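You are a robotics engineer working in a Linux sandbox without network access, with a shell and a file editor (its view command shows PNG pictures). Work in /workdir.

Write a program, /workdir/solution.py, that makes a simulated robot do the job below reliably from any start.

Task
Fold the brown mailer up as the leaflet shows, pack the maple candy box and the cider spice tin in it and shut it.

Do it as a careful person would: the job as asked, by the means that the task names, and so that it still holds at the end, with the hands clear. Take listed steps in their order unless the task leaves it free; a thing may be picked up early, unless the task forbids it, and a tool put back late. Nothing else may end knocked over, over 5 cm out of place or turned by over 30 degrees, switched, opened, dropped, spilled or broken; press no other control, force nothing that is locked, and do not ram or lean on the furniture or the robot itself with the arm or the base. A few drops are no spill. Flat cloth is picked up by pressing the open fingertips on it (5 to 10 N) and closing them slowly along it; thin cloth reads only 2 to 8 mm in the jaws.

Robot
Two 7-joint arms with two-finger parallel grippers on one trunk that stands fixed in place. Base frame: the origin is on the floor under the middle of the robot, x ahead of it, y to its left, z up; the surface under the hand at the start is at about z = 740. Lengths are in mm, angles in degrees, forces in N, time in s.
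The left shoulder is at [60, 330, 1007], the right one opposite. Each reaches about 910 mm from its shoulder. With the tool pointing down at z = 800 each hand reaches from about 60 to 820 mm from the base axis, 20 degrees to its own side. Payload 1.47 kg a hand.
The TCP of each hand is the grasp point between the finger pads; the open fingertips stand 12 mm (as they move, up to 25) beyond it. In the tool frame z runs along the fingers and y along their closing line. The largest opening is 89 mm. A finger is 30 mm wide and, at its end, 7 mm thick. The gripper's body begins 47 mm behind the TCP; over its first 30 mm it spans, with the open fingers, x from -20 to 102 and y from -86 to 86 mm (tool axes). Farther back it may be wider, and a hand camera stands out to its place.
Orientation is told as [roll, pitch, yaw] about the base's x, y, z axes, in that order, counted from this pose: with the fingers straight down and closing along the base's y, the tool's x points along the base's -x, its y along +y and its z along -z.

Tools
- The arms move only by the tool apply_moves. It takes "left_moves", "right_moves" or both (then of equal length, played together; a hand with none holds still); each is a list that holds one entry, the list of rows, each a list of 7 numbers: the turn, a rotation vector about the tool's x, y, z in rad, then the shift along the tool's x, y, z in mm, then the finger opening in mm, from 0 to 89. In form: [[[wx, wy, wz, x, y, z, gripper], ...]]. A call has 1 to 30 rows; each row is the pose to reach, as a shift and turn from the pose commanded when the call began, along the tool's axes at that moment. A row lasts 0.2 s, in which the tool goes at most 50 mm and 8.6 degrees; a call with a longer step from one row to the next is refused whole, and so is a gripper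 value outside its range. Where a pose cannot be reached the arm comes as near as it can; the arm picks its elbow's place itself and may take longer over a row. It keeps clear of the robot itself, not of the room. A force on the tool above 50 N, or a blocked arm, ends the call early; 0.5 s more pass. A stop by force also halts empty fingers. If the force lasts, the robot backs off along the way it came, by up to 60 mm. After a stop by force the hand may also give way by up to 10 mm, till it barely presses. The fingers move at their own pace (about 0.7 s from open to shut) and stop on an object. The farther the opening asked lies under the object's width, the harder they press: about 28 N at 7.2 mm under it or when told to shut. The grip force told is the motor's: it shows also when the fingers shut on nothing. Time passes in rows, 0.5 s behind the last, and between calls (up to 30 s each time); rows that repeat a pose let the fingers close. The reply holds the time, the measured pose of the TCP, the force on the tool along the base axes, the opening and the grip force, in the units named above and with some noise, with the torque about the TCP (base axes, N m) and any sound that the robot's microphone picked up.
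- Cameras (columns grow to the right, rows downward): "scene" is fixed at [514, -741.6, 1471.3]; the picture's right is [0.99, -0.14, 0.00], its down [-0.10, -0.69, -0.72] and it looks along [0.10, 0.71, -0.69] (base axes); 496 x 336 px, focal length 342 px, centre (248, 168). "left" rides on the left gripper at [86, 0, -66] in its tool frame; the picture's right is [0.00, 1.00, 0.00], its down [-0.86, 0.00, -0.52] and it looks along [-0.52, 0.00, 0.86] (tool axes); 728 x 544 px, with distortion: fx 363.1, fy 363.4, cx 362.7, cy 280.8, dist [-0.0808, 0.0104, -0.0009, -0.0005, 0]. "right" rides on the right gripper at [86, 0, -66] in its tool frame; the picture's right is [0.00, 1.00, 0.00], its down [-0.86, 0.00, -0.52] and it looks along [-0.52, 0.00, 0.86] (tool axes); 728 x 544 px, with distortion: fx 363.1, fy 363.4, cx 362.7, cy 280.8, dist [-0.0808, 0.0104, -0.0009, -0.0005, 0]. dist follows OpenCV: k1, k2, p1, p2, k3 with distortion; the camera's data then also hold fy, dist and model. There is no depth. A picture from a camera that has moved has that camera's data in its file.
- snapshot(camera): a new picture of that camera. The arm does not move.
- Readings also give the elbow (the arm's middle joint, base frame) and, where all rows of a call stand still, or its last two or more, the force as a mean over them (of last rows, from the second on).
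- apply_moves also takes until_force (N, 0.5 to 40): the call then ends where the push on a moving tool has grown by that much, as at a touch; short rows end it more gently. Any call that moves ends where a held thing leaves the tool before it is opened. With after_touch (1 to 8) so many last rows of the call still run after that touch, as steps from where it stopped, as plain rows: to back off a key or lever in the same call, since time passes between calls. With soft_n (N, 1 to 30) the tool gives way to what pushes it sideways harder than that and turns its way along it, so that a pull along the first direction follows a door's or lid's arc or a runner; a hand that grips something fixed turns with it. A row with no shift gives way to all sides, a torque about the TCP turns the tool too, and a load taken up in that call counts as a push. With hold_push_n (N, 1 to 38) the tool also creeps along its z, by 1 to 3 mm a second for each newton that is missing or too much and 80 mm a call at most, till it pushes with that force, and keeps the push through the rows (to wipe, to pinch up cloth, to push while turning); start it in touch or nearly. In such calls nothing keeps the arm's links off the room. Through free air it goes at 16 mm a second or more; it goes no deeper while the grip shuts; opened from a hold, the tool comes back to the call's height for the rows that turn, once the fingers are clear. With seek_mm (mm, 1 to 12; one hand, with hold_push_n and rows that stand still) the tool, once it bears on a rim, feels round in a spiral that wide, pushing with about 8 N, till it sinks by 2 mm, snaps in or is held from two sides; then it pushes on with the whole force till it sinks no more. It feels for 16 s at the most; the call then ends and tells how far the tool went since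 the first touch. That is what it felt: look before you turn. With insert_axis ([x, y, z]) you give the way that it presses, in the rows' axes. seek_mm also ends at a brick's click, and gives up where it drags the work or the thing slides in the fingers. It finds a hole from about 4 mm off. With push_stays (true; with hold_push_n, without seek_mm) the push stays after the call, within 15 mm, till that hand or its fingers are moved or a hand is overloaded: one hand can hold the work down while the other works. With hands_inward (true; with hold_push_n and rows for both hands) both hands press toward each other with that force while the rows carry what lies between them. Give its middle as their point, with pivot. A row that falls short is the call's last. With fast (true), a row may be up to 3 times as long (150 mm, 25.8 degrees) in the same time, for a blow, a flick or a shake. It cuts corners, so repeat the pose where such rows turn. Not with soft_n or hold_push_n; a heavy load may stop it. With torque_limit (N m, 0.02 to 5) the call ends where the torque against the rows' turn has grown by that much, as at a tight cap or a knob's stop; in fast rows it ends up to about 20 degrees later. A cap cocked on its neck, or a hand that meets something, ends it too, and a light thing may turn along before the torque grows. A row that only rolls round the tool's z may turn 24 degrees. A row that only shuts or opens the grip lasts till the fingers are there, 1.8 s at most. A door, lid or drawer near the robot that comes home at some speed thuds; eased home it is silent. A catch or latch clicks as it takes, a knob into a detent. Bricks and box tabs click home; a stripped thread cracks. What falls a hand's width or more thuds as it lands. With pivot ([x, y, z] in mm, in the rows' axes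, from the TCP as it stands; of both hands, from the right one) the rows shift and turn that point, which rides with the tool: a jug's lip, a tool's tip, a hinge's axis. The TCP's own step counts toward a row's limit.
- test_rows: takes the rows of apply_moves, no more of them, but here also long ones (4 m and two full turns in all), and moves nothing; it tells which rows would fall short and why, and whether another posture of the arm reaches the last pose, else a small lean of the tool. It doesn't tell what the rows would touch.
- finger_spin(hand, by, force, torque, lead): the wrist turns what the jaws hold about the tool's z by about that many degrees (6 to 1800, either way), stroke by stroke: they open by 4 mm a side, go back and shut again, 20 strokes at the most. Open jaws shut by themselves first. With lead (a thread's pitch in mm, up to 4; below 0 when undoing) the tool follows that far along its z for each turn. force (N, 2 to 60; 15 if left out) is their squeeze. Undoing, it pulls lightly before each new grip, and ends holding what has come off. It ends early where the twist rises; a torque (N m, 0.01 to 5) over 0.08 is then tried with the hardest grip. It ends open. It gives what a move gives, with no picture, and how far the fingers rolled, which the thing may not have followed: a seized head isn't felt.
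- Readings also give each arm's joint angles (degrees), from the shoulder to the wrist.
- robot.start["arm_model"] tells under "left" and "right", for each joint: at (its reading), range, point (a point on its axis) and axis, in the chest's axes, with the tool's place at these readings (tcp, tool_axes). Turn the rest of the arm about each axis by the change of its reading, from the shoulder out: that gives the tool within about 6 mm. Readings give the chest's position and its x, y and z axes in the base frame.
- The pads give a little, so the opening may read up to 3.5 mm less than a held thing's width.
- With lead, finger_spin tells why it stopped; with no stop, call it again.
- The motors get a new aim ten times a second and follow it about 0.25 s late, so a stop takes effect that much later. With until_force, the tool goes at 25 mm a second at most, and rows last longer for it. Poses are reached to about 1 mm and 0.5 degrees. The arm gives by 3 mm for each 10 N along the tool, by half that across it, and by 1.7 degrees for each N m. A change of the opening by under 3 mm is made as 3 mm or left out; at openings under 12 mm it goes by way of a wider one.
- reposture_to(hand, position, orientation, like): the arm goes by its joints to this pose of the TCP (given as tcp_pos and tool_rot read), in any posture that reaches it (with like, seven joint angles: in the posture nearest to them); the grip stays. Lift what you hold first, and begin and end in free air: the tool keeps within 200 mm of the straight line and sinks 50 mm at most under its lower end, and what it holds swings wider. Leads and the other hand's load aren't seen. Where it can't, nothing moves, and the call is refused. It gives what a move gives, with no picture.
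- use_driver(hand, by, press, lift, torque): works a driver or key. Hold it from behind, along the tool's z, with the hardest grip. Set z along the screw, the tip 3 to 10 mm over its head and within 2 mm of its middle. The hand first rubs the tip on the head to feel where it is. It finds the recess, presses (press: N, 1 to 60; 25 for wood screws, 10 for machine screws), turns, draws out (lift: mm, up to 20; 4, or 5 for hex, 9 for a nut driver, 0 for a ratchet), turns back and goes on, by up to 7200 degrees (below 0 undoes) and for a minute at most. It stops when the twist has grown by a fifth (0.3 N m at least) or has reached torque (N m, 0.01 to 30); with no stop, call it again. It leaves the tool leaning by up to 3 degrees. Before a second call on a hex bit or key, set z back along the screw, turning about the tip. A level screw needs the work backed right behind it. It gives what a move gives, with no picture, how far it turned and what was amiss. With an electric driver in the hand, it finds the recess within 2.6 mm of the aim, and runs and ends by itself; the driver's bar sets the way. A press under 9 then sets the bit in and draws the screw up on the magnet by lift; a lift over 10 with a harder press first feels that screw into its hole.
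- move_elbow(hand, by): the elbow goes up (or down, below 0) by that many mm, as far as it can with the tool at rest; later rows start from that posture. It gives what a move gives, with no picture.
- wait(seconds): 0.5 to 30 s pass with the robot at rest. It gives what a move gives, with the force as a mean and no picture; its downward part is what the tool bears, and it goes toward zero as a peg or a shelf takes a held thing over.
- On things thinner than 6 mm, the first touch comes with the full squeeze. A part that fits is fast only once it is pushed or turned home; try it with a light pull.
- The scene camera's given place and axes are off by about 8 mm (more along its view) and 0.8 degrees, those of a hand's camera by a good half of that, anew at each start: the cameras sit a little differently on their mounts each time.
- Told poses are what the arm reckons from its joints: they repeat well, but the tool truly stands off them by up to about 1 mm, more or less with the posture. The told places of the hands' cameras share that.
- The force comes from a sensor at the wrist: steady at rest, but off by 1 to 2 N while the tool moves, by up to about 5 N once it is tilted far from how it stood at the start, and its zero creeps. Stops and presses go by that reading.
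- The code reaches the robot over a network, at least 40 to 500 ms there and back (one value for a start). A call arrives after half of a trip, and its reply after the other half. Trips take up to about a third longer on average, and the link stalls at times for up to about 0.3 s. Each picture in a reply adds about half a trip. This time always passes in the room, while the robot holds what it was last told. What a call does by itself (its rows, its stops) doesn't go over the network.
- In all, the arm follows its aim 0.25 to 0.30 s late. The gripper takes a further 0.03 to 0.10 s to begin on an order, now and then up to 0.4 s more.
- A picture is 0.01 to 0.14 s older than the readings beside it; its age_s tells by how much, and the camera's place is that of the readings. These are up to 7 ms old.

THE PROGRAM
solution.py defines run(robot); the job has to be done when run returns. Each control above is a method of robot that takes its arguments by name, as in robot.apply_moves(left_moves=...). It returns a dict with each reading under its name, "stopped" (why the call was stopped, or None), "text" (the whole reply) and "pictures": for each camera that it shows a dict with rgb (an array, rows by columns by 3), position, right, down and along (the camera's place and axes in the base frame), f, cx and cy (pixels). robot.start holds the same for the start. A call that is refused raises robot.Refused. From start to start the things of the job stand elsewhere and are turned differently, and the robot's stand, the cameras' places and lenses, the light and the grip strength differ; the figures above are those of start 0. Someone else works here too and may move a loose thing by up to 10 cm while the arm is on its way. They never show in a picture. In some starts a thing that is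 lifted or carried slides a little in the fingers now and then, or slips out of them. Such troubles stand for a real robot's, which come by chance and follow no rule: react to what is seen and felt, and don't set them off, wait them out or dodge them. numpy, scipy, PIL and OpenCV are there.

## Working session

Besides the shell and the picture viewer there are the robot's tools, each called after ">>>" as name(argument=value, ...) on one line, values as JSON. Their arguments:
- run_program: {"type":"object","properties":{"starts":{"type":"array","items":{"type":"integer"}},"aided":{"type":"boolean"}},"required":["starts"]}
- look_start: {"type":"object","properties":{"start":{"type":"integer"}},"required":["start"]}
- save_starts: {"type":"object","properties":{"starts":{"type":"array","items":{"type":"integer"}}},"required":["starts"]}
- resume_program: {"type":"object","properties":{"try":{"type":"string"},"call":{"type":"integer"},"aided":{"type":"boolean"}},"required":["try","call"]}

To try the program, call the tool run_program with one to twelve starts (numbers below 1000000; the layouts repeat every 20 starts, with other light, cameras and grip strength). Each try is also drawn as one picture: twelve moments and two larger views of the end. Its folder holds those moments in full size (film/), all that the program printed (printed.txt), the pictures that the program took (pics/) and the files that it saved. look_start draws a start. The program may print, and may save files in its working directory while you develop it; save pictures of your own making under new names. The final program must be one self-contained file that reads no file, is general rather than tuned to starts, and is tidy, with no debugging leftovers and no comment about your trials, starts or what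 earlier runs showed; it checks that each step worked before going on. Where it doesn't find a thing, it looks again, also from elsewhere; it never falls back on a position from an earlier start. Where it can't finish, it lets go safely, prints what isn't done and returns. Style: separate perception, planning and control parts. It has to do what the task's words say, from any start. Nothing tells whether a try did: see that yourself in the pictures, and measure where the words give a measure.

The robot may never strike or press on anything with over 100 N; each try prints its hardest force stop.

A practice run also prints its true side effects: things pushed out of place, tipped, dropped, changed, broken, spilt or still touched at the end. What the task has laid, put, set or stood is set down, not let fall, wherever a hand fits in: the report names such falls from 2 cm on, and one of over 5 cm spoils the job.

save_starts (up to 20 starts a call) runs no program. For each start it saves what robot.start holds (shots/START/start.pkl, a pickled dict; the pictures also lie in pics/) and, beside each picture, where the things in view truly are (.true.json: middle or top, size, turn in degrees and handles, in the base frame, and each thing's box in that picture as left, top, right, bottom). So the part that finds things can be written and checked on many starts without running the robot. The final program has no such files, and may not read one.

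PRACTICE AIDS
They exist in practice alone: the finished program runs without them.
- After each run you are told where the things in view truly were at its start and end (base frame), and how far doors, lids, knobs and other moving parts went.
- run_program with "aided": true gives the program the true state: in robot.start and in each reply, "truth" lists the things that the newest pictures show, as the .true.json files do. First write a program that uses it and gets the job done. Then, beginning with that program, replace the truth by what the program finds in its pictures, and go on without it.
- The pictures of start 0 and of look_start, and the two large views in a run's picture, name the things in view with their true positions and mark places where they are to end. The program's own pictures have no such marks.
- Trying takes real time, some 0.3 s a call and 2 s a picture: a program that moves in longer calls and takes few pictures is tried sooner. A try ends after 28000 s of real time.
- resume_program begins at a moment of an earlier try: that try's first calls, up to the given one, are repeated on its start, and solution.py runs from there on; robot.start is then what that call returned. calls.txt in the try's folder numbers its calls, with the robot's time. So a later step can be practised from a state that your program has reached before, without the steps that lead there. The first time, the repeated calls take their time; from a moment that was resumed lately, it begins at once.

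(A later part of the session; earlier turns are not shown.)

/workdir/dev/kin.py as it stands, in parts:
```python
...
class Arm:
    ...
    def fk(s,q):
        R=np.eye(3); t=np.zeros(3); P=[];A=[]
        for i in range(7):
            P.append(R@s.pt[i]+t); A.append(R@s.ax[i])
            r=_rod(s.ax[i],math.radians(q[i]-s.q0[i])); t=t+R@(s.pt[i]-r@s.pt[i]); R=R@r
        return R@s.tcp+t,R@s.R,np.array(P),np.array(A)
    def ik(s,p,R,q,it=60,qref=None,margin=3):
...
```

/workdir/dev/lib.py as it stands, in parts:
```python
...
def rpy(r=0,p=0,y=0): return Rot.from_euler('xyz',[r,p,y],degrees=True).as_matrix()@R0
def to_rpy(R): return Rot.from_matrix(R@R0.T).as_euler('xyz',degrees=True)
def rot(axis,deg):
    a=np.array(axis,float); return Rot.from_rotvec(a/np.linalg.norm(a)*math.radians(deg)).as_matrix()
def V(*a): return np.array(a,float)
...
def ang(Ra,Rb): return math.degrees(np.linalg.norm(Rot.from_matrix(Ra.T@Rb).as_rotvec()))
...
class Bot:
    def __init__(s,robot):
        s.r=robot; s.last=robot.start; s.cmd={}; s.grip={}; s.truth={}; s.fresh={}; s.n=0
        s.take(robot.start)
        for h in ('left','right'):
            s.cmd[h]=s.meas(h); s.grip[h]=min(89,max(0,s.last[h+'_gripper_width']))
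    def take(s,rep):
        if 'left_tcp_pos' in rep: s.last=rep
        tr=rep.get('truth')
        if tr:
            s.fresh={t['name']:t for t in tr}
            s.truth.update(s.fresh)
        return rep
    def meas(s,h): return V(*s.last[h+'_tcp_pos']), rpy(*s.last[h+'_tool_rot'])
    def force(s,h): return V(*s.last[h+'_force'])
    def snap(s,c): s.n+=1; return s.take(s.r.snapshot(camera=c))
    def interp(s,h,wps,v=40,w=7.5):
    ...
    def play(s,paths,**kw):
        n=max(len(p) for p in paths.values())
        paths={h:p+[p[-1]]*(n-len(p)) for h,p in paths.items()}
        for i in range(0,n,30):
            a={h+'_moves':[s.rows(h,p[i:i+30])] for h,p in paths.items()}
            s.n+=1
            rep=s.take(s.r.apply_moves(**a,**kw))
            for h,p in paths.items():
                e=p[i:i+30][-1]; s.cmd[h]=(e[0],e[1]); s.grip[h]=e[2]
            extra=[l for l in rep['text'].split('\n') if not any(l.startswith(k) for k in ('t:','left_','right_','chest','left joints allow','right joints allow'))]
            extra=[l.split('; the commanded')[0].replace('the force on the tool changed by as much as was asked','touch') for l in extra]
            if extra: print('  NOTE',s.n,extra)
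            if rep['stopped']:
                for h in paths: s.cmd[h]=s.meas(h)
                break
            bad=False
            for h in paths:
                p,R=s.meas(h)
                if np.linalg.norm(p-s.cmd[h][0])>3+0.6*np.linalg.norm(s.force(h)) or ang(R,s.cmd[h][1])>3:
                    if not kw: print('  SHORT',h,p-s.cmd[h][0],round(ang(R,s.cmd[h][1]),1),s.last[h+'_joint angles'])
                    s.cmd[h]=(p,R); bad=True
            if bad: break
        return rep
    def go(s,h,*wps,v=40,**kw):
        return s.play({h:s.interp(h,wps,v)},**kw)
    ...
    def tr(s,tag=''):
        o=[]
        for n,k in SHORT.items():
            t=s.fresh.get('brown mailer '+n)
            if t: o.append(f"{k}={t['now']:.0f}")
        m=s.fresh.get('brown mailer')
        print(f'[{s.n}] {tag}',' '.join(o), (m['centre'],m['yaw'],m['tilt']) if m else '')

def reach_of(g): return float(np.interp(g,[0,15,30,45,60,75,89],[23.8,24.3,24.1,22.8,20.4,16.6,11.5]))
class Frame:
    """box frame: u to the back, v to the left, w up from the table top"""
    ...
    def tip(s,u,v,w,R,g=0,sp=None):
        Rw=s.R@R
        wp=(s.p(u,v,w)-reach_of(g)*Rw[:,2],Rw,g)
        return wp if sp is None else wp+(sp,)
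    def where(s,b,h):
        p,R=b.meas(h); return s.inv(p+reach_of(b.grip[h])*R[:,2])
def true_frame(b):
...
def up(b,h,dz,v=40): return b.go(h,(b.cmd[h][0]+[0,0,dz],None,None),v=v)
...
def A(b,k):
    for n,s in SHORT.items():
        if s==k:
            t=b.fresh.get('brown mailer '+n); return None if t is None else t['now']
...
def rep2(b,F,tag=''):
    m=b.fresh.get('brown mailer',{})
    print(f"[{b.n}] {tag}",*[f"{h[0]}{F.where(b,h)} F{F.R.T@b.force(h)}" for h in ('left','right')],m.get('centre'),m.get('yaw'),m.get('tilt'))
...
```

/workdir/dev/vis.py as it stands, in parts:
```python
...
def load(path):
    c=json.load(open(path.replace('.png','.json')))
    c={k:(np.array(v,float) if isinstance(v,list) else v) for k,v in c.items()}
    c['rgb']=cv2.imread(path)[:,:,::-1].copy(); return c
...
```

>>> run_program(starts=[0], aided=true)

```text
start 0: the program ran to its end; ended at 78 s after 32 calls; force stops 0; side effects: gift box is still touched; picture: runs/012_start0/film.png
truly, at the start (base frame, mm): brown mailer middle [600.0, -109.0, 741.0], turned -91.0 degrees; maple candy box middle [568.0, 284.0, 748.0], turned -34.0 degrees; brown mailer inside top [604.0, -109.0, 743.0], turned -91.0 degrees; cider spice tin middle [582.0, -384.0, 748.0], turned -41.0 degrees; brown mailer right front ear middle [516.0, -226.0, 741.0], turned to -0.0 degrees (shut 90.0, open 0.0); brown mailer right inner wall middle [597.0, -302.0, 741.0], turned to 0.0 degrees (shut 90.0, open 0.0); brown mailer right wall top middle [597.0, -270.0, 741.0], turned to 0.0 degrees (shut 90.0, open 0.0); brown mailer right outer wall middle [598.0, -237.0, 741.0], turned to -0.0 degrees (shut 90.0, open 0.0); brown mailer front wall middle [517.0, -108.0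, 741.0], turned to 0.0 degrees (shut 90.0, open 0.0); brown mailer right back ear middle [680.0, -229.0, 741.0], turned to 0.0 degrees (shut 90.0, open 0.0); brown mailer back wall middle [684.0, -111.0, 741.0], turned to -0.0 degrees (shut 90.0, open 0.0); brown mailer left front ear middle [520.0, 11.0, 741.0], turned to -0.0 degrees (shut 90.0, open 0.0); brown mailer right lid wing middle [764.0, -221.0, 741.0], turned to 0.0 degrees (shut 90.0, open 0.0); brown mailer left inner wall middle [604.0, 84.0, 741.0], turned to 0.0 degrees (shut 90.0, open 0.0); brown mailer left wall top middle [603.0, 52.0, 741.0], turned to 0.0 degrees (shut 90.0, open 0.0); brown mailer left outer wall middle [603.0, 19.0, 741.0], turned to -0.0 degrees (shut 90.0, open 0.0)
truly, at the end (base frame, mm): brown mailer middle [532.0, -80.0, 741.0], turned -91.0 degrees; maple candy box middle [568.0, 284.0, 748.0], turned -34.0 degrees; brown mailer inside top [536.0, -80.0, 743.0], turned -91.0 degrees; cider spice tin middle [582.0, -384.0, 748.0], turned -41.0 degrees; brown mailer front wall middle [463.0, -79.0, 767.0], turned to 59.7 degrees (shut 90.0, open 0.0); brown mailer back wall middle [616.0, -81.0, 742.0], turned to 0.0 degrees (shut 90.0, open 0.0); brown mailer left back ear middle [616.0, 37.0, 742.0], turned to 0.0 degrees (shut 90.0, open 0.0); brown mailer left outer wall middle [534.0, 48.0, 742.0], turned to 0.6 degrees (shut 90.0, open 0.0); brown mailer right front ear middle [462.0, -198.0, 766.0], turned to 0.0 degrees (shut 90.0, open 0.0); brown mailer left wall top middle [534.0, 81.0, 742.0], turned to -0.0 degrees (shut 90.0, open 0.0); brown mailer left front ear middle [465.0, 39.0, 766.0], turned to 0.0 degrees (shut 90.0, open 0.0); brown mailer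 lid middle [697.0, -82.0, 742.0], turned to -0.0 degrees (shut 90.0, open 0.0); brown mailer left lid wing middle [699.0, 26.0, 742.0], turned to 0.0 degrees (shut 90.0, open 0.0); brown mailer right outer wall middle [530.0, -208.0, 742.0], turned to 0.2 degrees (shut 90.0, open 0.0); brown mailer left inner wall middle [534.0, 113.0, 742.0], turned to -0.0 degrees (shut 90.0, open 0.0); brown mailer right back ear middle [613.0, -200.0, 742.0], turned to 0.0 degrees (shut 90.0, open 0.0)
truly, parts that move: brown mailer right front ear turns from 90 (shut) to 0 (open) degrees: -0 at the start, -0 to -0 on the way, 0 at the end; brown mailer right inner wall turns from 90 (shut) to 0 (open) degrees: 0 at the start, 0 to 0 on the way, 0 at the end; brown mailer right wall top turns from 90 (shut) to 0 (open) degrees: 0 at the start, 0 to 0 on the way, -0 at the end; brown mailer right outer wall turns from 90 (shut) to 0 (open) degrees: -0 at the start, -0 to 0.2 on the way, 0.2 at the end; brown mailer front wall turns from 90 (shut) to 0 (open) degrees: 0 at the start, 0 to 119.3 on the way, 59.7 at the end; brown mailer right back ear turns from 90 (shut) to 0 (open) degrees: 0 at the start, 0 to 0 on the way, 0 at the end; brown mailer back wall turns from 90 (shut) to 0 (open) degrees: -0 at the start, -0 to 2.7 on the way, 0 at the end; brown mailer left front ear turns from 90 (shut) to 0 (open) degrees: -0 at the start, -0 to -0 on the way, 0 at the end
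frame [ 600. -109.] -1.1
  NOTE 1 ['left hand out of reach, approached as far as the arm can: row 12 (row 12: the arm is stretched; short by 7.0 mm and 2.0 degrees)']
  SHORT left [-6.5  3.2 51.5] 92.0 [35.2, 58.3, -11.9, 22.5, 10.2, 99.6, -62.5]
  NOTE 3 ['stopped in row 6 (left hand): touch']
  SHORT left [-3.6  1.7 -8.2] 1.0 [52.5, 38.7, -16.7, 96.6, 14.6, 47.2, 29.4]
frame [525.2 -76.4] -1.5
  NOTE 8 ['stopped in row 5 (left hand): touch']
[9]  l[37.6 43.   3.8] F[-7.4  4.  20.9] r[-177.3 -178.4  141.2] F[-0.2 -0.1  0. ] [528.0, -79.0, 741.0] -91.0 0
[10]  t=22.3 r [404.6, -118.8, 728.5] err [-1.3 -0.5 -0.1] rot [0.0, -34.8, -1.3] F [-1.2, 0.3, -0.2] w 0.0 J [151, -34, -118, 149, -119, 47, -46]
-15 FW 4.6 F [-0.7 -0.3 -1.2] 1.4 [529.0, -79.0, 741.0] 0
-5 FW 7.6 F [-1.6 -0.2 -2.3] 2.8 [529.0, -79.0, 742.0] 0
5 FW 10.8 F [-2.  -0.2 -3. ] 3.6 [530.0, -80.0, 742.0] 1
20 FW 14.8 F [-4.1 -1.3 -3.9] 5.6 [530.0, -80.0, 744.0] 3
-20 FW 1.4 F [-0.2 -0.  -0.1] 0.2 [530.0, -80.0, 741.0] 0
40 FW 30.3 F [-4.7 -0.8 -2.9] 5.5 [531.0, -80.0, 743.0] 2
60 FW 49.8 F [-3.7 -0.6 -2.3] 4.3 [531.0, -80.0, 742.0] 0
10 FW 22.2 F [-0.1  0.1 -0.1] 0.1 [531.0, -80.0, 741.0] 0
75 FW 62.5 F [-5.4 -0.  -0.3] 5.4 [532.0, -80.0, 742.0] 0
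90 FW 77.6 F [-5.1  0.4  1.1] 5.2 [532.0, -80.0, 741.0] 0
60 FW 52.6 F [-0.9 -0.3 -0.3] 0.9 [532.0, -80.0, 741.0] 0
30 FW 37.0 F [-0.2 -0.  -0.1] 0.2 [532.0, -80.0, 741.0] 0
100 FW 87.9 F [-4.6 -0.   1.9] 5.0 [532.0, -80.0, 741.0] 0
110 FW 97.8 F [-4.4 -0.1  2.1] 4.9 [532.0, -80.0, 741.0] 0
60 FW 52.7 F [-0.4  0.2 -0.3] 0.5 [532.0, -80.0, 741.0] 0
120 FW 108.7 F [-3.6  0.   3. ] 4.7 [532.0, -80.0, 741.0] 0
130 FW 119.3 F [-3.1 -0.1  3.6] 4.8 [532.0, -80.0, 741.0] 0
100 FW 89.7 F [-1.7 -0.5  0. ] 1.7 [532.0, -80.0, 741.0] 0
60 FW 59.7 F [-0.2  0.1  0. ] 0.2 [532.0, -80.0, 741.0] 0
20s 59.7
```

```bash
cd /workdir; tail -4 runs/012_start0/calls.txt
cat > solution.py <<'EOF'
import sys
sys.path.insert(0,'/workdir/dev')
from lib import *
def run(robot):
    b=Bot(robot); F=Frame(532,-79.7,-1.2)
    RP=rpy(0,-35,0)
    def arc(a,rho=42):
        r=math.radians(a); n=V(math.sin(r),0,math.cos(r)); d=V(-math.cos(r),0,math.sin(r))
        s=float(np.clip((145-a)/10,-1,1))
        c=V(-54,-65,1.5)+rho*d-1.5*n-s*V(12.3,0,8.6)
        return F.tip(*c,RP,0)
    cur=40
    b.go('right',arc(cur))
    def to(a,wait=0):
        nonlocal cur
        b.go('right',*[arc(x) for x in np.linspace(cur,a,int(abs(a-cur)/6)+2)[1:]]); cur=a
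        if wait: b.take(robot.wait(seconds=wait))
        f=F.R.T@b.force('right')
        print(a,wait,'FW',A(b,'FW'),'F',f,round(float(np.hypot(f[0],f[2])),1),b.fresh['brown mailer']['centre'],b.fresh['brown mailer']['tilt'])
    to(130,30); to(50); to(150); to(60); to(165); to(60); to(175); to(180); to(60); to(185);to(190); b.snap('right'); to(60); to(190,30); to(60); to(60,30)
    b.snap('scene')
EOF
```

```text
29 55.5 s apply_moves
30 57.5 s apply_moves
31 78.1 s wait
32 78.2 s snapshot
```

>>> resume_program(try="012_start0", call=31, aided=true)

```text
start 0: the program ran to its end; ended at 227 s after 21 calls; force stops 0; side effects: gift box is still touched; picture: runs/013_start0/film.png
truly, at the start (base frame, mm): brown mailer middle [600.0, -109.0, 741.0], turned -91.0 degrees; maple candy box middle [568.0, 284.0, 748.0], turned -34.0 degrees; brown mailer inside top [604.0, -109.0, 743.0], turned -91.0 degrees; cider spice tin middle [582.0, -384.0, 748.0], turned -41.0 degrees; brown mailer right front ear middle [516.0, -226.0, 741.0], turned to -0.0 degrees (shut 90.0, open 0.0); brown mailer right inner wall middle [597.0, -302.0, 741.0], turned to 0.0 degrees (shut 90.0, open 0.0); brown mailer right wall top middle [597.0, -270.0, 741.0], turned to 0.0 degrees (shut 90.0, open 0.0); brown mailer right outer wall middle [598.0, -237.0, 741.0], turned to -0.0 degrees (shut 90.0, open 0.0); brown mailer front wall middle [517.0, -108.0, 741.0], turned to 0.0 degrees (shut 90.0, open 0.0); brown mailer right back ear middle [680.0, -229.0, 741.0], turned to 0.0 degrees (shut 90.0, open 0.0); brown mailer back wall middle [684.0, -111.0, 741.0], turned to -0.0 degrees (shut 90.0, open 0.0); brown mailer left front ear middle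 [520.0, 11.0, 741.0], turned to -0.0 degrees (shut 90.0, open 0.0); brown mailer right lid wing middle [764.0, -221.0, 741.0], turned to 0.0 degrees (shut 90.0, open 0.0); brown mailer left inner wall middle [604.0, 84.0, 741.0], turned to 0.0 degrees (shut 90.0, open 0.0); brown mailer left wall top middle [603.0, 52.0, 741.0], turned to 0.0 degrees (shut 90.0, open 0.0); brown mailer left outer wall middle [603.0, 19.0, 741.0], turned to -0.0 degrees (shut 90.0, open 0.0)
truly, at the end (base frame, mm): brown mailer middle [545.0, -85.0, 741.0], turned -84.0 degrees; maple candy box middle [568.0, 284.0, 748.0], turned -34.0 degrees; brown mailer inside top [549.0, -85.0, 743.0], turned -84.0 degrees; cider spice tin middle [582.0, -384.0, 748.0], turned -41.0 degrees; brown mailer back wall middle [628.0, -76.0, 742.0], turned to 0.0 degrees (shut 90.0, open 0.0); brown mailer left outer wall middle [531.0, 42.0, 742.0], turned to 0.0 degrees (shut 90.0, open 0.0); brown mailer front wall middle [495.0, -91.0, 771.0], turned to 96.5 degrees (shut 90.0, open 0.0); brown mailer left back ear middle [613.0, 42.0, 742.0], turned to 0.0 degrees (shut 90.0, open 0.0); brown mailer right front ear middle [491.0, -204.0, 771.0], turned to -44.7 degrees (shut 90.0, open 0.0); brown mailer left wall top middle [527.0, 74.0, 742.0], turned to -0.0 degrees (shut 90.0, open 0.0); brown mailer left front ear middle [466.0, 18.0, 771.0], turned to -44.7 degrees (shut 90.0, open 0.0); brown mailer lid middle [710.0, -67.0, 742.0], turned to -0.0 degrees (shut 90.0, open 0.0); brown mailer left inner wall middle [523.0, 107.0, 742.0], turned to -0.0 degrees (shut 90.0, open 0.0); brown mailer left lid wing middle [698.0, 41.0, 742.0], turned to 0.0 degrees (shut 90.0, open 0.0);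 brown mailer right outer wall middle [560.0, -213.0, 742.0], turned to 0.1 degrees (shut 90.0, open 0.0); brown mailer right back ear middle [640.0, -194.0, 742.0], turned to 0.1 degrees (shut 90.0, open 0.0)
truly, parts that move: brown mailer right front ear turns from 90 (shut) to 0 (open) degrees: -0 at the start, -78 to -0 on the way, -44.7 at the end; brown mailer right inner wall turns from 90 (shut) to 0 (open) degrees: 0 at the start, 0 to 0 on the way, -0 at the end; brown mailer right wall top turns from 90 (shut) to 0 (open) degrees: 0 at the start, 0 to 0 on the way, -0 at the end; brown mailer right outer wall turns from 90 (shut) to 0 (open) degrees: -0 at the start, -0 to 0.2 on the way, 0.1 at the end; brown mailer front wall turns from 90 (shut) to 0 (open) degrees: 0 at the start, 0 to 160.9 on the way, 96.5 at the end; brown mailer right back ear turns from 90 (shut) to 0 (open) degrees: 0 at the start, 0 to 0.1 on the way, 0.1 at the end; brown mailer back wall turns from 90 (shut) to 0 (open) degrees: -0 at the start, -0 to 2.7 on the way, 0 at the end; brown mailer left front ear turns from 90 (shut) to 0 (open) degrees: -0 at the start, -78 to -0 on the way, -44.7 at the end
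130 30 FW 127.8 F [-3.1 -0.5  1.9] 3.6 [532.0, -80.0, 741.0] 0
50 0 FW 75.7 F [-0.2 -0.4 -0.1] 0.2 [532.0, -80.0, 741.0] 0
150 0 FW 139.2 F [-7.7 -0.9  3.2] 8.3 [539.0, -83.0, 741.0] 0
60 0 FW 78.5 F [-0.1  0.1  0. ] 0.1 [539.0, -83.0, 741.0] 0
165 0 FW 143.7 F [-10.1  -2.1   8.3] 13.0 [544.0, -85.0, 741.0] 0
60 0 FW 81.1 F [-0.3 -0.   0.1] 0.3 [544.0, -85.0, 741.0] 0
175 0 FW 146.4 F [-12.9  -5.5  20.7] 24.4 [545.0, -85.0, 741.0] 0
180 0 FW 148.1 F [-14.3  -6.2  28. ] 31.4 [545.0, -85.0, 741.0] 0
60 0 FW 84.9 F [-0.3 -0.   0.2] 0.4 [545.0, -85.0, 741.0] 0
185 0 FW 150.7 F [-12.9  -6.9  34.3] 36.6 [545.0, -85.0, 741.0] 0
190 0 FW 160.5 F [-9.  -6.3 33.3] 34.5 [545.0, -85.0, 741.0] 0
60 0 FW 90.3 F [-0.3 -0.   0. ] 0.3 [545.0, -85.0, 741.0] 0
190 30 FW 160.9 F [-8.2 -5.6 33.4] 34.4 [545.0, -85.0, 741.0] 0
60 0 FW 96.5 F [-0.5  0.1  0.1] 0.5 [545.0, -85.0, 741.0] 0
60 30 FW 96.5 F [-0.3  0.1  0. ] 0.3 [545.0, -85.0, 741.0] 0
```

```bash
cd /workdir
cat > solution.py <<'EOF'
import sys
sys.path.insert(0,'/workdir/dev')
from lib import *
def run(robot):
    b=Bot(robot); F=Frame(532,-79.7,-1.2)
    RP=rpy(0,-35,0)
    def arc(a,rho=42):
        r=math.radians(a); n=V(math.sin(r),0,math.cos(r)); d=V(-math.cos(r),0,math.sin(r))
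        s=float(np.clip((145-a)/10,-1,1))
        c=V(-54,-65,1.5)+rho*d-1.5*n-s*V(12.3,0,8.6)
        return F.tip(*c,RP,0)
    cur=40
    b.go('right',arc(cur))
    def to(a,wait=0):
        nonlocal cur
        b.go('right',*[arc(x) for x in np.linspace(cur,a,int(abs(a-cur)/6)+2)[1:]]); cur=a
        for w in (wait or [0.5]):
            b.take(robot.wait(seconds=w))
            f=F.R.T@b.force('right')
            print(a,w,'FW',A(b,'FW'),A(b,'RFE'),'F',round(float(np.hypot(f[0],f[2])),1),end=' | ')
        print()
    to(135); to(50); to(135); to(50); to(135,[.5,2,4,8,15]); to(55); to(135,[.5,30,30]); to(55); to(135,[.5,30,30,30,30]); to(60,[.5,30])
EOF
```

```text
(no output)
```

>>> resume_program(try="012_start0", call=31, aided=true)

```text
start 0: the program ran to its end; ended at 371 s after 32 calls; force stops 0; side effects: gift box is still touched; picture: runs/014_start0/film.png
truly, at the start (base frame, mm): brown mailer middle [600.0, -109.0, 741.0], turned -91.0 degrees; maple candy box middle [568.0, 284.0, 748.0], turned -34.0 degrees; brown mailer inside top [604.0, -109.0, 743.0], turned -91.0 degrees; cider spice tin middle [582.0, -384.0, 748.0], turned -41.0 degrees; brown mailer right front ear middle [516.0, -226.0, 741.0], turned to -0.0 degrees (shut 90.0, open 0.0); brown mailer right inner wall middle [597.0, -302.0, 741.0], turned to 0.0 degrees (shut 90.0, open 0.0); brown mailer right wall top middle [597.0, -270.0, 741.0], turned to 0.0 degrees (shut 90.0, open 0.0); brown mailer right outer wall middle [598.0, -237.0, 741.0], turned to -0.0 degrees (shut 90.0, open 0.0); brown mailer front wall middle [517.0, -108.0, 741.0], turned to 0.0 degrees (shut 90.0, open 0.0); brown mailer right back ear middle [680.0, -229.0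, 741.0], turned to 0.0 degrees (shut 90.0, open 0.0); brown mailer back wall middle [684.0, -111.0, 741.0], turned to -0.0 degrees (shut 90.0, open 0.0); brown mailer left front ear middle [520.0, 11.0, 741.0], turned to -0.0 degrees (shut 90.0, open 0.0); brown mailer right lid wing middle [764.0, -221.0, 741.0], turned to 0.0 degrees (shut 90.0, open 0.0); brown mailer left inner wall middle [604.0, 84.0, 741.0], turned to 0.0 degrees (shut 90.0, open 0.0); brown mailer left wall top middle [603.0, 52.0, 741.0], turned to 0.0 degrees (shut 90.0, open 0.0); brown mailer left outer wall middle [603.0, 19.0, 741.0], turned to -0.0 degrees (shut 90.0, open 0.0)
truly, at the end (base frame, mm): brown mailer middle [533.0, -81.0, 741.0], turned -91.0 degrees; brown mailer inside top [537.0, -81.0, 743.0], turned -91.0 degrees; cider spice tin middle [582.0, -384.0, 748.0], turned -41.0 degrees; brown mailer back wall middle [616.0, -82.0, 742.0], turned to 0.0 degrees (shut 90.0, open 0.0); brown mailer right front ear middle [472.0, -199.0, 769.0], turned to -0.0 degrees (shut 90.0, open 0.0); brown mailer front wall middle [473.0, -80.0, 770.0], turned to 79.1 degrees (shut 90.0, open 0.0); brown mailer left back ear middle [616.0, 36.0, 742.0], turned to 0.0 degrees (shut 90.0, open 0.0); brown mailer left outer wall middle [534.0, 47.0, 742.0], turned to 0.1 degrees (shut 90.0, open 0.0); brown mailer left front ear middle [475.0, 38.0, 769.0], turned to -0.1 degrees (shut 90.0, open 0.0); brown mailer left wall top middle [535.0, 80.0, 742.0], turned to -0.0 degrees (shut 90.0, open 0.0); brown mailer right outer wall middle [531.0, -209.0, 742.0], turned to 0.1 degrees (shut 90.0, open 0.0); brown mailer lid middle [698.0, -84.0, 742.0], turned to -0.0 degrees (shut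 90.0, open 0.0); brown mailer left lid wing middle [700.0, 25.0, 742.0], turned to 0.0 degrees (shut 90.0, open 0.0); brown mailer right wall top middle [530.0, -242.0, 742.0], turned to -0.0 degrees (shut 90.0, open 0.0); brown mailer left inner wall middle [535.0, 112.0, 742.0], turned to -0.0 degrees (shut 90.0, open 0.0); brown mailer right back ear middle [613.0, -201.0, 742.0], turned to 0.0 degrees (shut 90.0, open 0.0)
truly, parts that move: brown mailer right front ear turns from 90 (shut) to 0 (open) degrees: -0 at the start, -0 to -0 on the way, -0 at the end; brown mailer right inner wall turns from 90 (shut) to 0 (open) degrees: 0 at the start, 0 to 0 on the way, -0 at the end; brown mailer right wall top turns from 90 (shut) to 0 (open) degrees: 0 at the start, 0 to 0 on the way, -0 at the end; brown mailer right outer wall turns from 90 (shut) to 0 (open) degrees: -0 at the start, -0 to 0.2 on the way, 0.1 at the end; brown mailer front wall turns from 90 (shut) to 0 (open) degrees: 0 at the start, 0 to 133.1 on the way, 79.1 at the end; brown mailer right back ear turns from 90 (shut) to 0 (open) degrees: 0 at the start, 0 to 0 on the way, 0 at the end; brown mailer back wall turns from 90 (shut) to 0 (open) degrees: -0 at the start, -0 to -0 on the way, 0 at the end; brown mailer left front ear turns from 90 (shut) to 0 (open) degrees: -0 at the start, -0.1 to -0 on the way, -0.1 at the end
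135 0.5 FW 132.4 -0.0 F 4.0 | 
50 0.5 FW 70.3 -0.0 F 0.2 | 
135 0.5 FW 132.7 -0.0 F 4.0 | 
50 0.5 FW 74.4 -0.0 F 0.2 | 
135 0.5 FW 133.0 -0.0 F 3.9 | 135 2 FW 133.0 -0.0 F 3.7 | 135 4 FW 133.0 -0.0 F 3.7 | 135 8 FW 132.9 -0.0 F 3.1 | 135 15 FW 132.9 -0.0 F 3.2 | 
55 0.5 FW 79.0 -0.0 F 0.3 | 
135 0.5 FW 133.1 -0.0 F 3.6 | 135 30 FW 133.1 -0.0 F 3.6 | 135 30 FW 132.8 -0.0 F 3.1 | 
55 0.5 FW 79.1 -0.0 F 0.4 | 
135 0.5 FW 132.3 -0.0 F 3.2 | 135 30 FW 132.3 -0.0 F 3.2 | 135 30 FW 132.3 -0.0 F 3.1 | 135 30 FW 132.3 -0.0 F 3.2 | 135 30 FW 132.3 -0.0 F 3.3 | 
60 0.5 FW 79.1 -0.0 F 0.4 | 60 30 FW 79.1 -0.0 F 0.4 |
```

```bash
cd /workdir
cat > dev/fake.py <<'EOF'
"""dry-run robot: IK along the rows, joint ranges, hand-hand / table clearance"""
import sys,pickle,json,importlib.util
sys.path.insert(0,'/workdir/dev')
from lib import *
from kin import Arm
from scipy.spatial import cKDTree
def boxpts(x,y,z,s=9):
    g=np.meshgrid(*[np.linspace(a,b,max(2,int((b-a)/s)+1)) for a,b in (x,y,z)],indexing='ij')
    P=np.stack([a.ravel() for a in g],1); lo=P.min(0); hi=P.max(0)
    return P[((P==lo)|(P==hi)).any(1)]
_c={}
def hand_pts(g):
    g=int(round(g/4)*4)
    if g in _c: return _c[g]
    L=reach_of(g); parts={}
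    for s in (-1,1):
        m=V(1,s,1)
        parts['pad%d'%s]=boxpts((-15,15),(g/2,g/2+7),(L-41,L),5)*m
        parts['bar%d'%s]=boxpts((-9,9),(g/2+7,g/2+12),(L-41,L-6),5)*m
        parts['knuckle%d'%s]=np.vstack([boxpts((-17,17),(g/2+2,g/2+18),(L-54,L-41)),boxpts((-12,12),(g/2+10,g/2+30),(L-66,L-54)),boxpts((-8,8),(g/2+20,g/2+41),(L-90,L-62))])*m
    parts['body']=boxpts((-30,30),(-42,42),(-150,-50)); parts['box']=boxpts((-57,-30),(-20,20),(-130,-88))
    parts['cam']=boxpts((68,104),(-16,16),(-92,-56)); parts['stalk']=np.linspace((86,0,-80),(35,0,-150),10)
    a=np.linspace(0,2*np.pi,24); parts['wrist']=np.array([(42*np.cos(t),42*np.sin(t),z) for t in a for z in range(-290,-149,14)])
    N=np.concatenate([[k]*len(v) for k,v in parts.items()]); _c[g]=(np.vstack(list(parts.values())),N); return _c[g]
class Fake:
    class Refused(Exception): pass
    def __init__(s,i,edge=440,verbose=True):
        d=pickle.load(open(f'/workdir/shots/{i}/start.pkl','rb')); s.edge=edge; s.verbose=verbose
        T={}
        for c in ['scene','left','right']:
            for t in json.load(open(f'/workdir/shots/{i}/pics/000_{c}.true.json'))['things']: T[t['name']]=t
        s.truth=list(T.values()); d['truth']=s.truth; s.start=d; s.t=0; s.n=0; s.fake=True
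        s.arm={h:Arm(d,h) for h in ('left','right')}; s.q={h:s.arm[h].q0.copy() for h in s.arm}
        s.pose={h:s.arm[h].fk(s.q[h])[:2] for h in s.arm}; s.g={h:89 for h in s.arm}; s.tag=''; s.floor=743
    def reply(s,stopped=None):
        r={'t':s.t,'stopped':stopped,'text':'t: 0','pictures':{},'truth':s.truth}
        for h in s.arm:
            p,R=s.pose[h]; r.update({h+'_tcp_pos':np.round(p,1).tolist(),h+'_tool_rot':np.round(to_rpy(R),2).tolist(),h+'_force':[0,0,0],h+'_ft_torque':[0,0,0],h+'_gripper_width':s.g[h],h+'_grip_force':0,h+'_joint angles':np.round(s.q[h]).tolist()})
        return r
    def cloud(s,h):
        P,N=hand_pts(s.g[h]); p,R=s.pose[h]; return p+P@R.T,N
    def apply_moves(s,left_moves=None,right_moves=None,until_force=None,**kw):
        mv={h:m[0] for h,m in (('left',left_moves),('right',right_moves)) if m}; p0=dict(s.pose); s.n+=1
        n=len(next(iter(mv.values()))); stopped=None; worst={h:(999,0,0,(999,'')) for h in mv}; gap=(999,'')
        assert n<=30
        for i in range(n):
            for h,m in mv.items():
                r=np.array(m[i]); p,R=p0[h]; p=p+R@r[3:6]; R=R@Rot.from_rotvec(r[:3]).as_matrix()
                assert np.linalg.norm(p-s.pose[h][0])<=50.01 and (ang(R,s.pose[h][1])<=8.6 or (ang(R,s.pose[h][1])<24 and R[:,2]@s.pose[h][1][:,2]>0.99999)),(s.n,i)
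                s.pose[h]=(p,R); s.g[h]=r[6]; a=s.arm[h]
                q,ep,er=a.ik(p,R,s.q[h],margin=1); s.q[h]=q
                mg=np.minimum(q-a.lim[:,0],a.lim[:,1]-q); P,N=s.cloud(h)
                k=(P[:,0]>s.edge); low=(P[k,2].min()-740,N[k][P[k,2].argmin()]) if k.any() else (999,'')
                w=worst[h]; worst[h]=((mg.min(),mg.argmin()+1) if mg.min()<w[0] else w[:2])+(max(w[2],ep+er),min(w[3],low))
                if until_force and P[:,2].min()<=s.floor and i>0: stopped='touch'
            (P,N),(Q,M)=s.cloud('left'),s.cloud('right'); dd,j=cKDTree(P).query(Q,distance_upper_bound=120); k=dd.argmin()
            if dd[k]<gap[0]: gap=(dd[k],N[j[k]]+'/'+M[k])
            s.t+=0.2
            if stopped: break
        s.t+=0.75
        if s.verbose: print(f'    #{s.n} t={s.t:.0f} n={n}',*[f"{h[0]}: J{w[1]}m{w[0]:.0f}{' MISS%.0f'%w[2] if w[2]>1 else ''} low{w[3][0]:.0f}{w[3][1]} q{s.q[h].round().astype(int).tolist()}".replace(', ',',') for h,w in worst.items()],f'gap{gap[0]:.0f}{gap[1]}' if gap[0]<70 else '')
        return s.reply(stopped)
    def wait(s,seconds): s.t+=seconds+.2; return s.reply()
    def snapshot(s,camera): return {'pictures':{camera:s.start['pictures'][camera]},'text':''}
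if __name__=='__main__':
    sp=importlib.util.spec_from_file_location('sol','/workdir/solution.py'); m=importlib.util.module_from_spec(sp); sp.loader.exec_module(m)
    m.run(Fake(int(sys.argv[1]),float(sys.argv[2]) if len(sys.argv)>2 else 440))
EOF
cat >> dev/lib.py <<'EOF'
def tool(z,x):
    z=V(*z); z/=np.linalg.norm(z); x=V(*x); x=x-z*(x@z); x/=np.linalg.norm(x); return np.column_stack([x,np.cross(z,x),z])
def sd(a): return math.sin(math.radians(a))
def cd(a): return math.cos(math.radians(a))
def isfake(b): return 'fake' in vars(b.r)
def sync(b,h): b.cmd[h]=b.meas(h)
def holdv(b,h,N,rows=4):
    ax=b.cmd[h][1].T@-Z
    kw={} if ax[2]>0.999 else {'insert_axis':[float(a) for a in ax]}
    b.go(h,*[(None,None,None)]*rows,hold_push_n=N,push_stays=True,**kw); sync(b,h)
def tf(b,F):
    return F if isfake(b) else true_frame(b)
EOF
cat > dev/stages.py <<'EOF'
from lib import *
EDGE=440
def stage_drag(b,F0,F1):
    h='right' if F0.C[1]<0 else 'left'; s=1 if h=='left' else -1
    R=rpy(0,0,s*max(15,15-s*F0.yaw)); uv=(10,s*30)
    o='left' if h=='right' else 'right'
    b.play({h:b.interp(h,[F0.tip(*uv,100,R,89),F0.tip(*uv,12,R,89)],48),o:b.interp(o,[([420,-s*300,950],rpy(0,0,-s*20),89)],48)})
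    b.go(h,F0.tip(*uv,-5,R,89,5),until_force=3)
    w=F0.where(b,h)[2]
    b.go(h,(None,None,None),F1.tip(*uv,w,R,89,15),(None,None,None),hold_push_n=8); sync(b,h)
    up(b,h,40); sync(b,h)
def back_pusher(F,phi,rho,gam,v=-62):
    R=tool((0,cd(gam),-sd(gam)),(1,0,0)); hh=15*abs(sd(phi))+7*abs(cd(phi))+1.5
    return F.tip(54+rho*cd(phi)+hh*sd(phi),v,1.5+rho*sd(phi)-hh*cd(phi),R,0)
def stage_back(b,F):
    RH=rot(Y,-40)@rpy(0,0,0); RP=tool((0,cd(28),-sd(28)),(1,0,0))
    def hp(u,w,sp=40): return F.tip(u+15*cd(40),30,w+15*sd(40),RH,89,sp)
    b.go('right',F.tip(140,-200,130,rpy(0,0,-100),0),F.tip(165,-190,100,rpy(0,0,-180),0),F.tip(165,-160,30,RP,0))
    b.go('left',hp(-100,70),hp(-100,8))
    b.go('left',hp(-100,0,5),hp(-98,-15,5)); b.tr('seesaw'); b.snap('right')
    b.go('right',F.tip(165,-150,12,RP,0),F.tip(165,-62,12,RP,0,20)); rep2(b,F,'under')
    b.go('left',hp(-100,5,8),hp(-100,40),hp(0,40),hp(0,5,10),hp(0,2,3)); rep2(b,F,'on floor')
    holdv(b,'left',20); rep2(b,F,'hold'); b.tr()
    for seg in ([(15,111,25),(25,111,20),(35,108,15),(45,100,12),(55,92,10)],[(65,82,10),(75,72,10),(85,62,12),(95,54,15),(105,48,20)],[(113,46,24),(121,46,28),(129,46,30)],[(134,46,30),(139,46,30)]):
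        b.go('right',*[back_pusher(F,*a) for a in seg]); rep2(b,F,seg[-1]); b.tr()
    b.snap('scene'); b.take(b.r.wait(seconds=6)); b.tr()
    b.go('right',*[back_pusher(F,a,50,25) for a in (120,100,80,60)],F.tip(130,-190,80,RP,0)); b.tr('free'); b.snap('right')
EOF
cat > solution.py <<'EOF'
import sys
sys.path.insert(0,'/workdir/dev')
from stages import *
def run(robot):
    b=Bot(robot); F0=true_frame(b)
    F=Frame(EDGE+28,-20,0)
    stage_drag(b,F0,F)
    F=tf(b,F)
    stage_back(b,F)
EOF
python3 dev/fake.py 0 | grep -v '^\['
```

```text
frame [ 600. -109.] -1.1
    #1 t=2 n=7 l: J7m28 low198pad-1 q[31,-22,-24,140,-10,61,-147] r: J1m13 low12pad1 q[162,-48,-135,98,-41,52,-119] 
    #2 t=4 n=4 r: J1m12 low-1pad1 q[163,-49,-136,98,-42,51,-119] 
    #3 t=7 n=13 r: J1m8 low-1pad1 q[167,-39,-132,118,-44,42,-101] 
    #4 t=8 n=1 r: J1m11 low39pad1 q[164,-34,-127,119,-39,46,-105] 
    #5 t=15 n=30 r: J1m3 low38pad1 q[141,-50,-135,101,21,46,-21] 
    #6 t=16 n=2 r: J1m37 low22bar1 q[136,-61,-131,97,26,50,-30] 
    #7 t=18 n=10 l: J4m25 low185pad-1 q[28,17,26,141,-97,38,-40] 
    #8 t=20 n=6 l: J4m40 low999 q[29,22,26,140,-101,40,-36] 
    #9 t=22 n=6 r: J1m30 low4bar1 q[145,-65,-129,98,28,39,-28] 
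    #10 t=25 n=12 l: J4m38 low2pad-1 q[23,26,21,128,-102,33,-47] 
    #11 t=27 n=4 l: J4m53 low2pad-1 q[23,26,21,128,-102,33,-47] 
    #12 t=29 n=5 r: J1m32 low7knuckle1 q[131,-71,-120,107,35,44,-39] 
    #13 t=31 n=5 r: J2m46 low33knuckle1 q[126,-61,-118,124,37,33,-40] gap54knuckle-1/pad-1
    #14 t=32 n=3 r: J1m47 low39knuckle1 q[128,-51,-117,130,37,27,-35] gap37knuckle-1/pad-1
    #15 t=33 n=2 r: J1m48 low37bar1 q[127,-52,-116,131,38,26,-36] gap32knuckle-1/pad-1
    #16 t=42 n=8 r: J1m41 low25knuckle1 q[126,-52,-127,107,27,53,-29] gap42knuckle-1/pad-1
```

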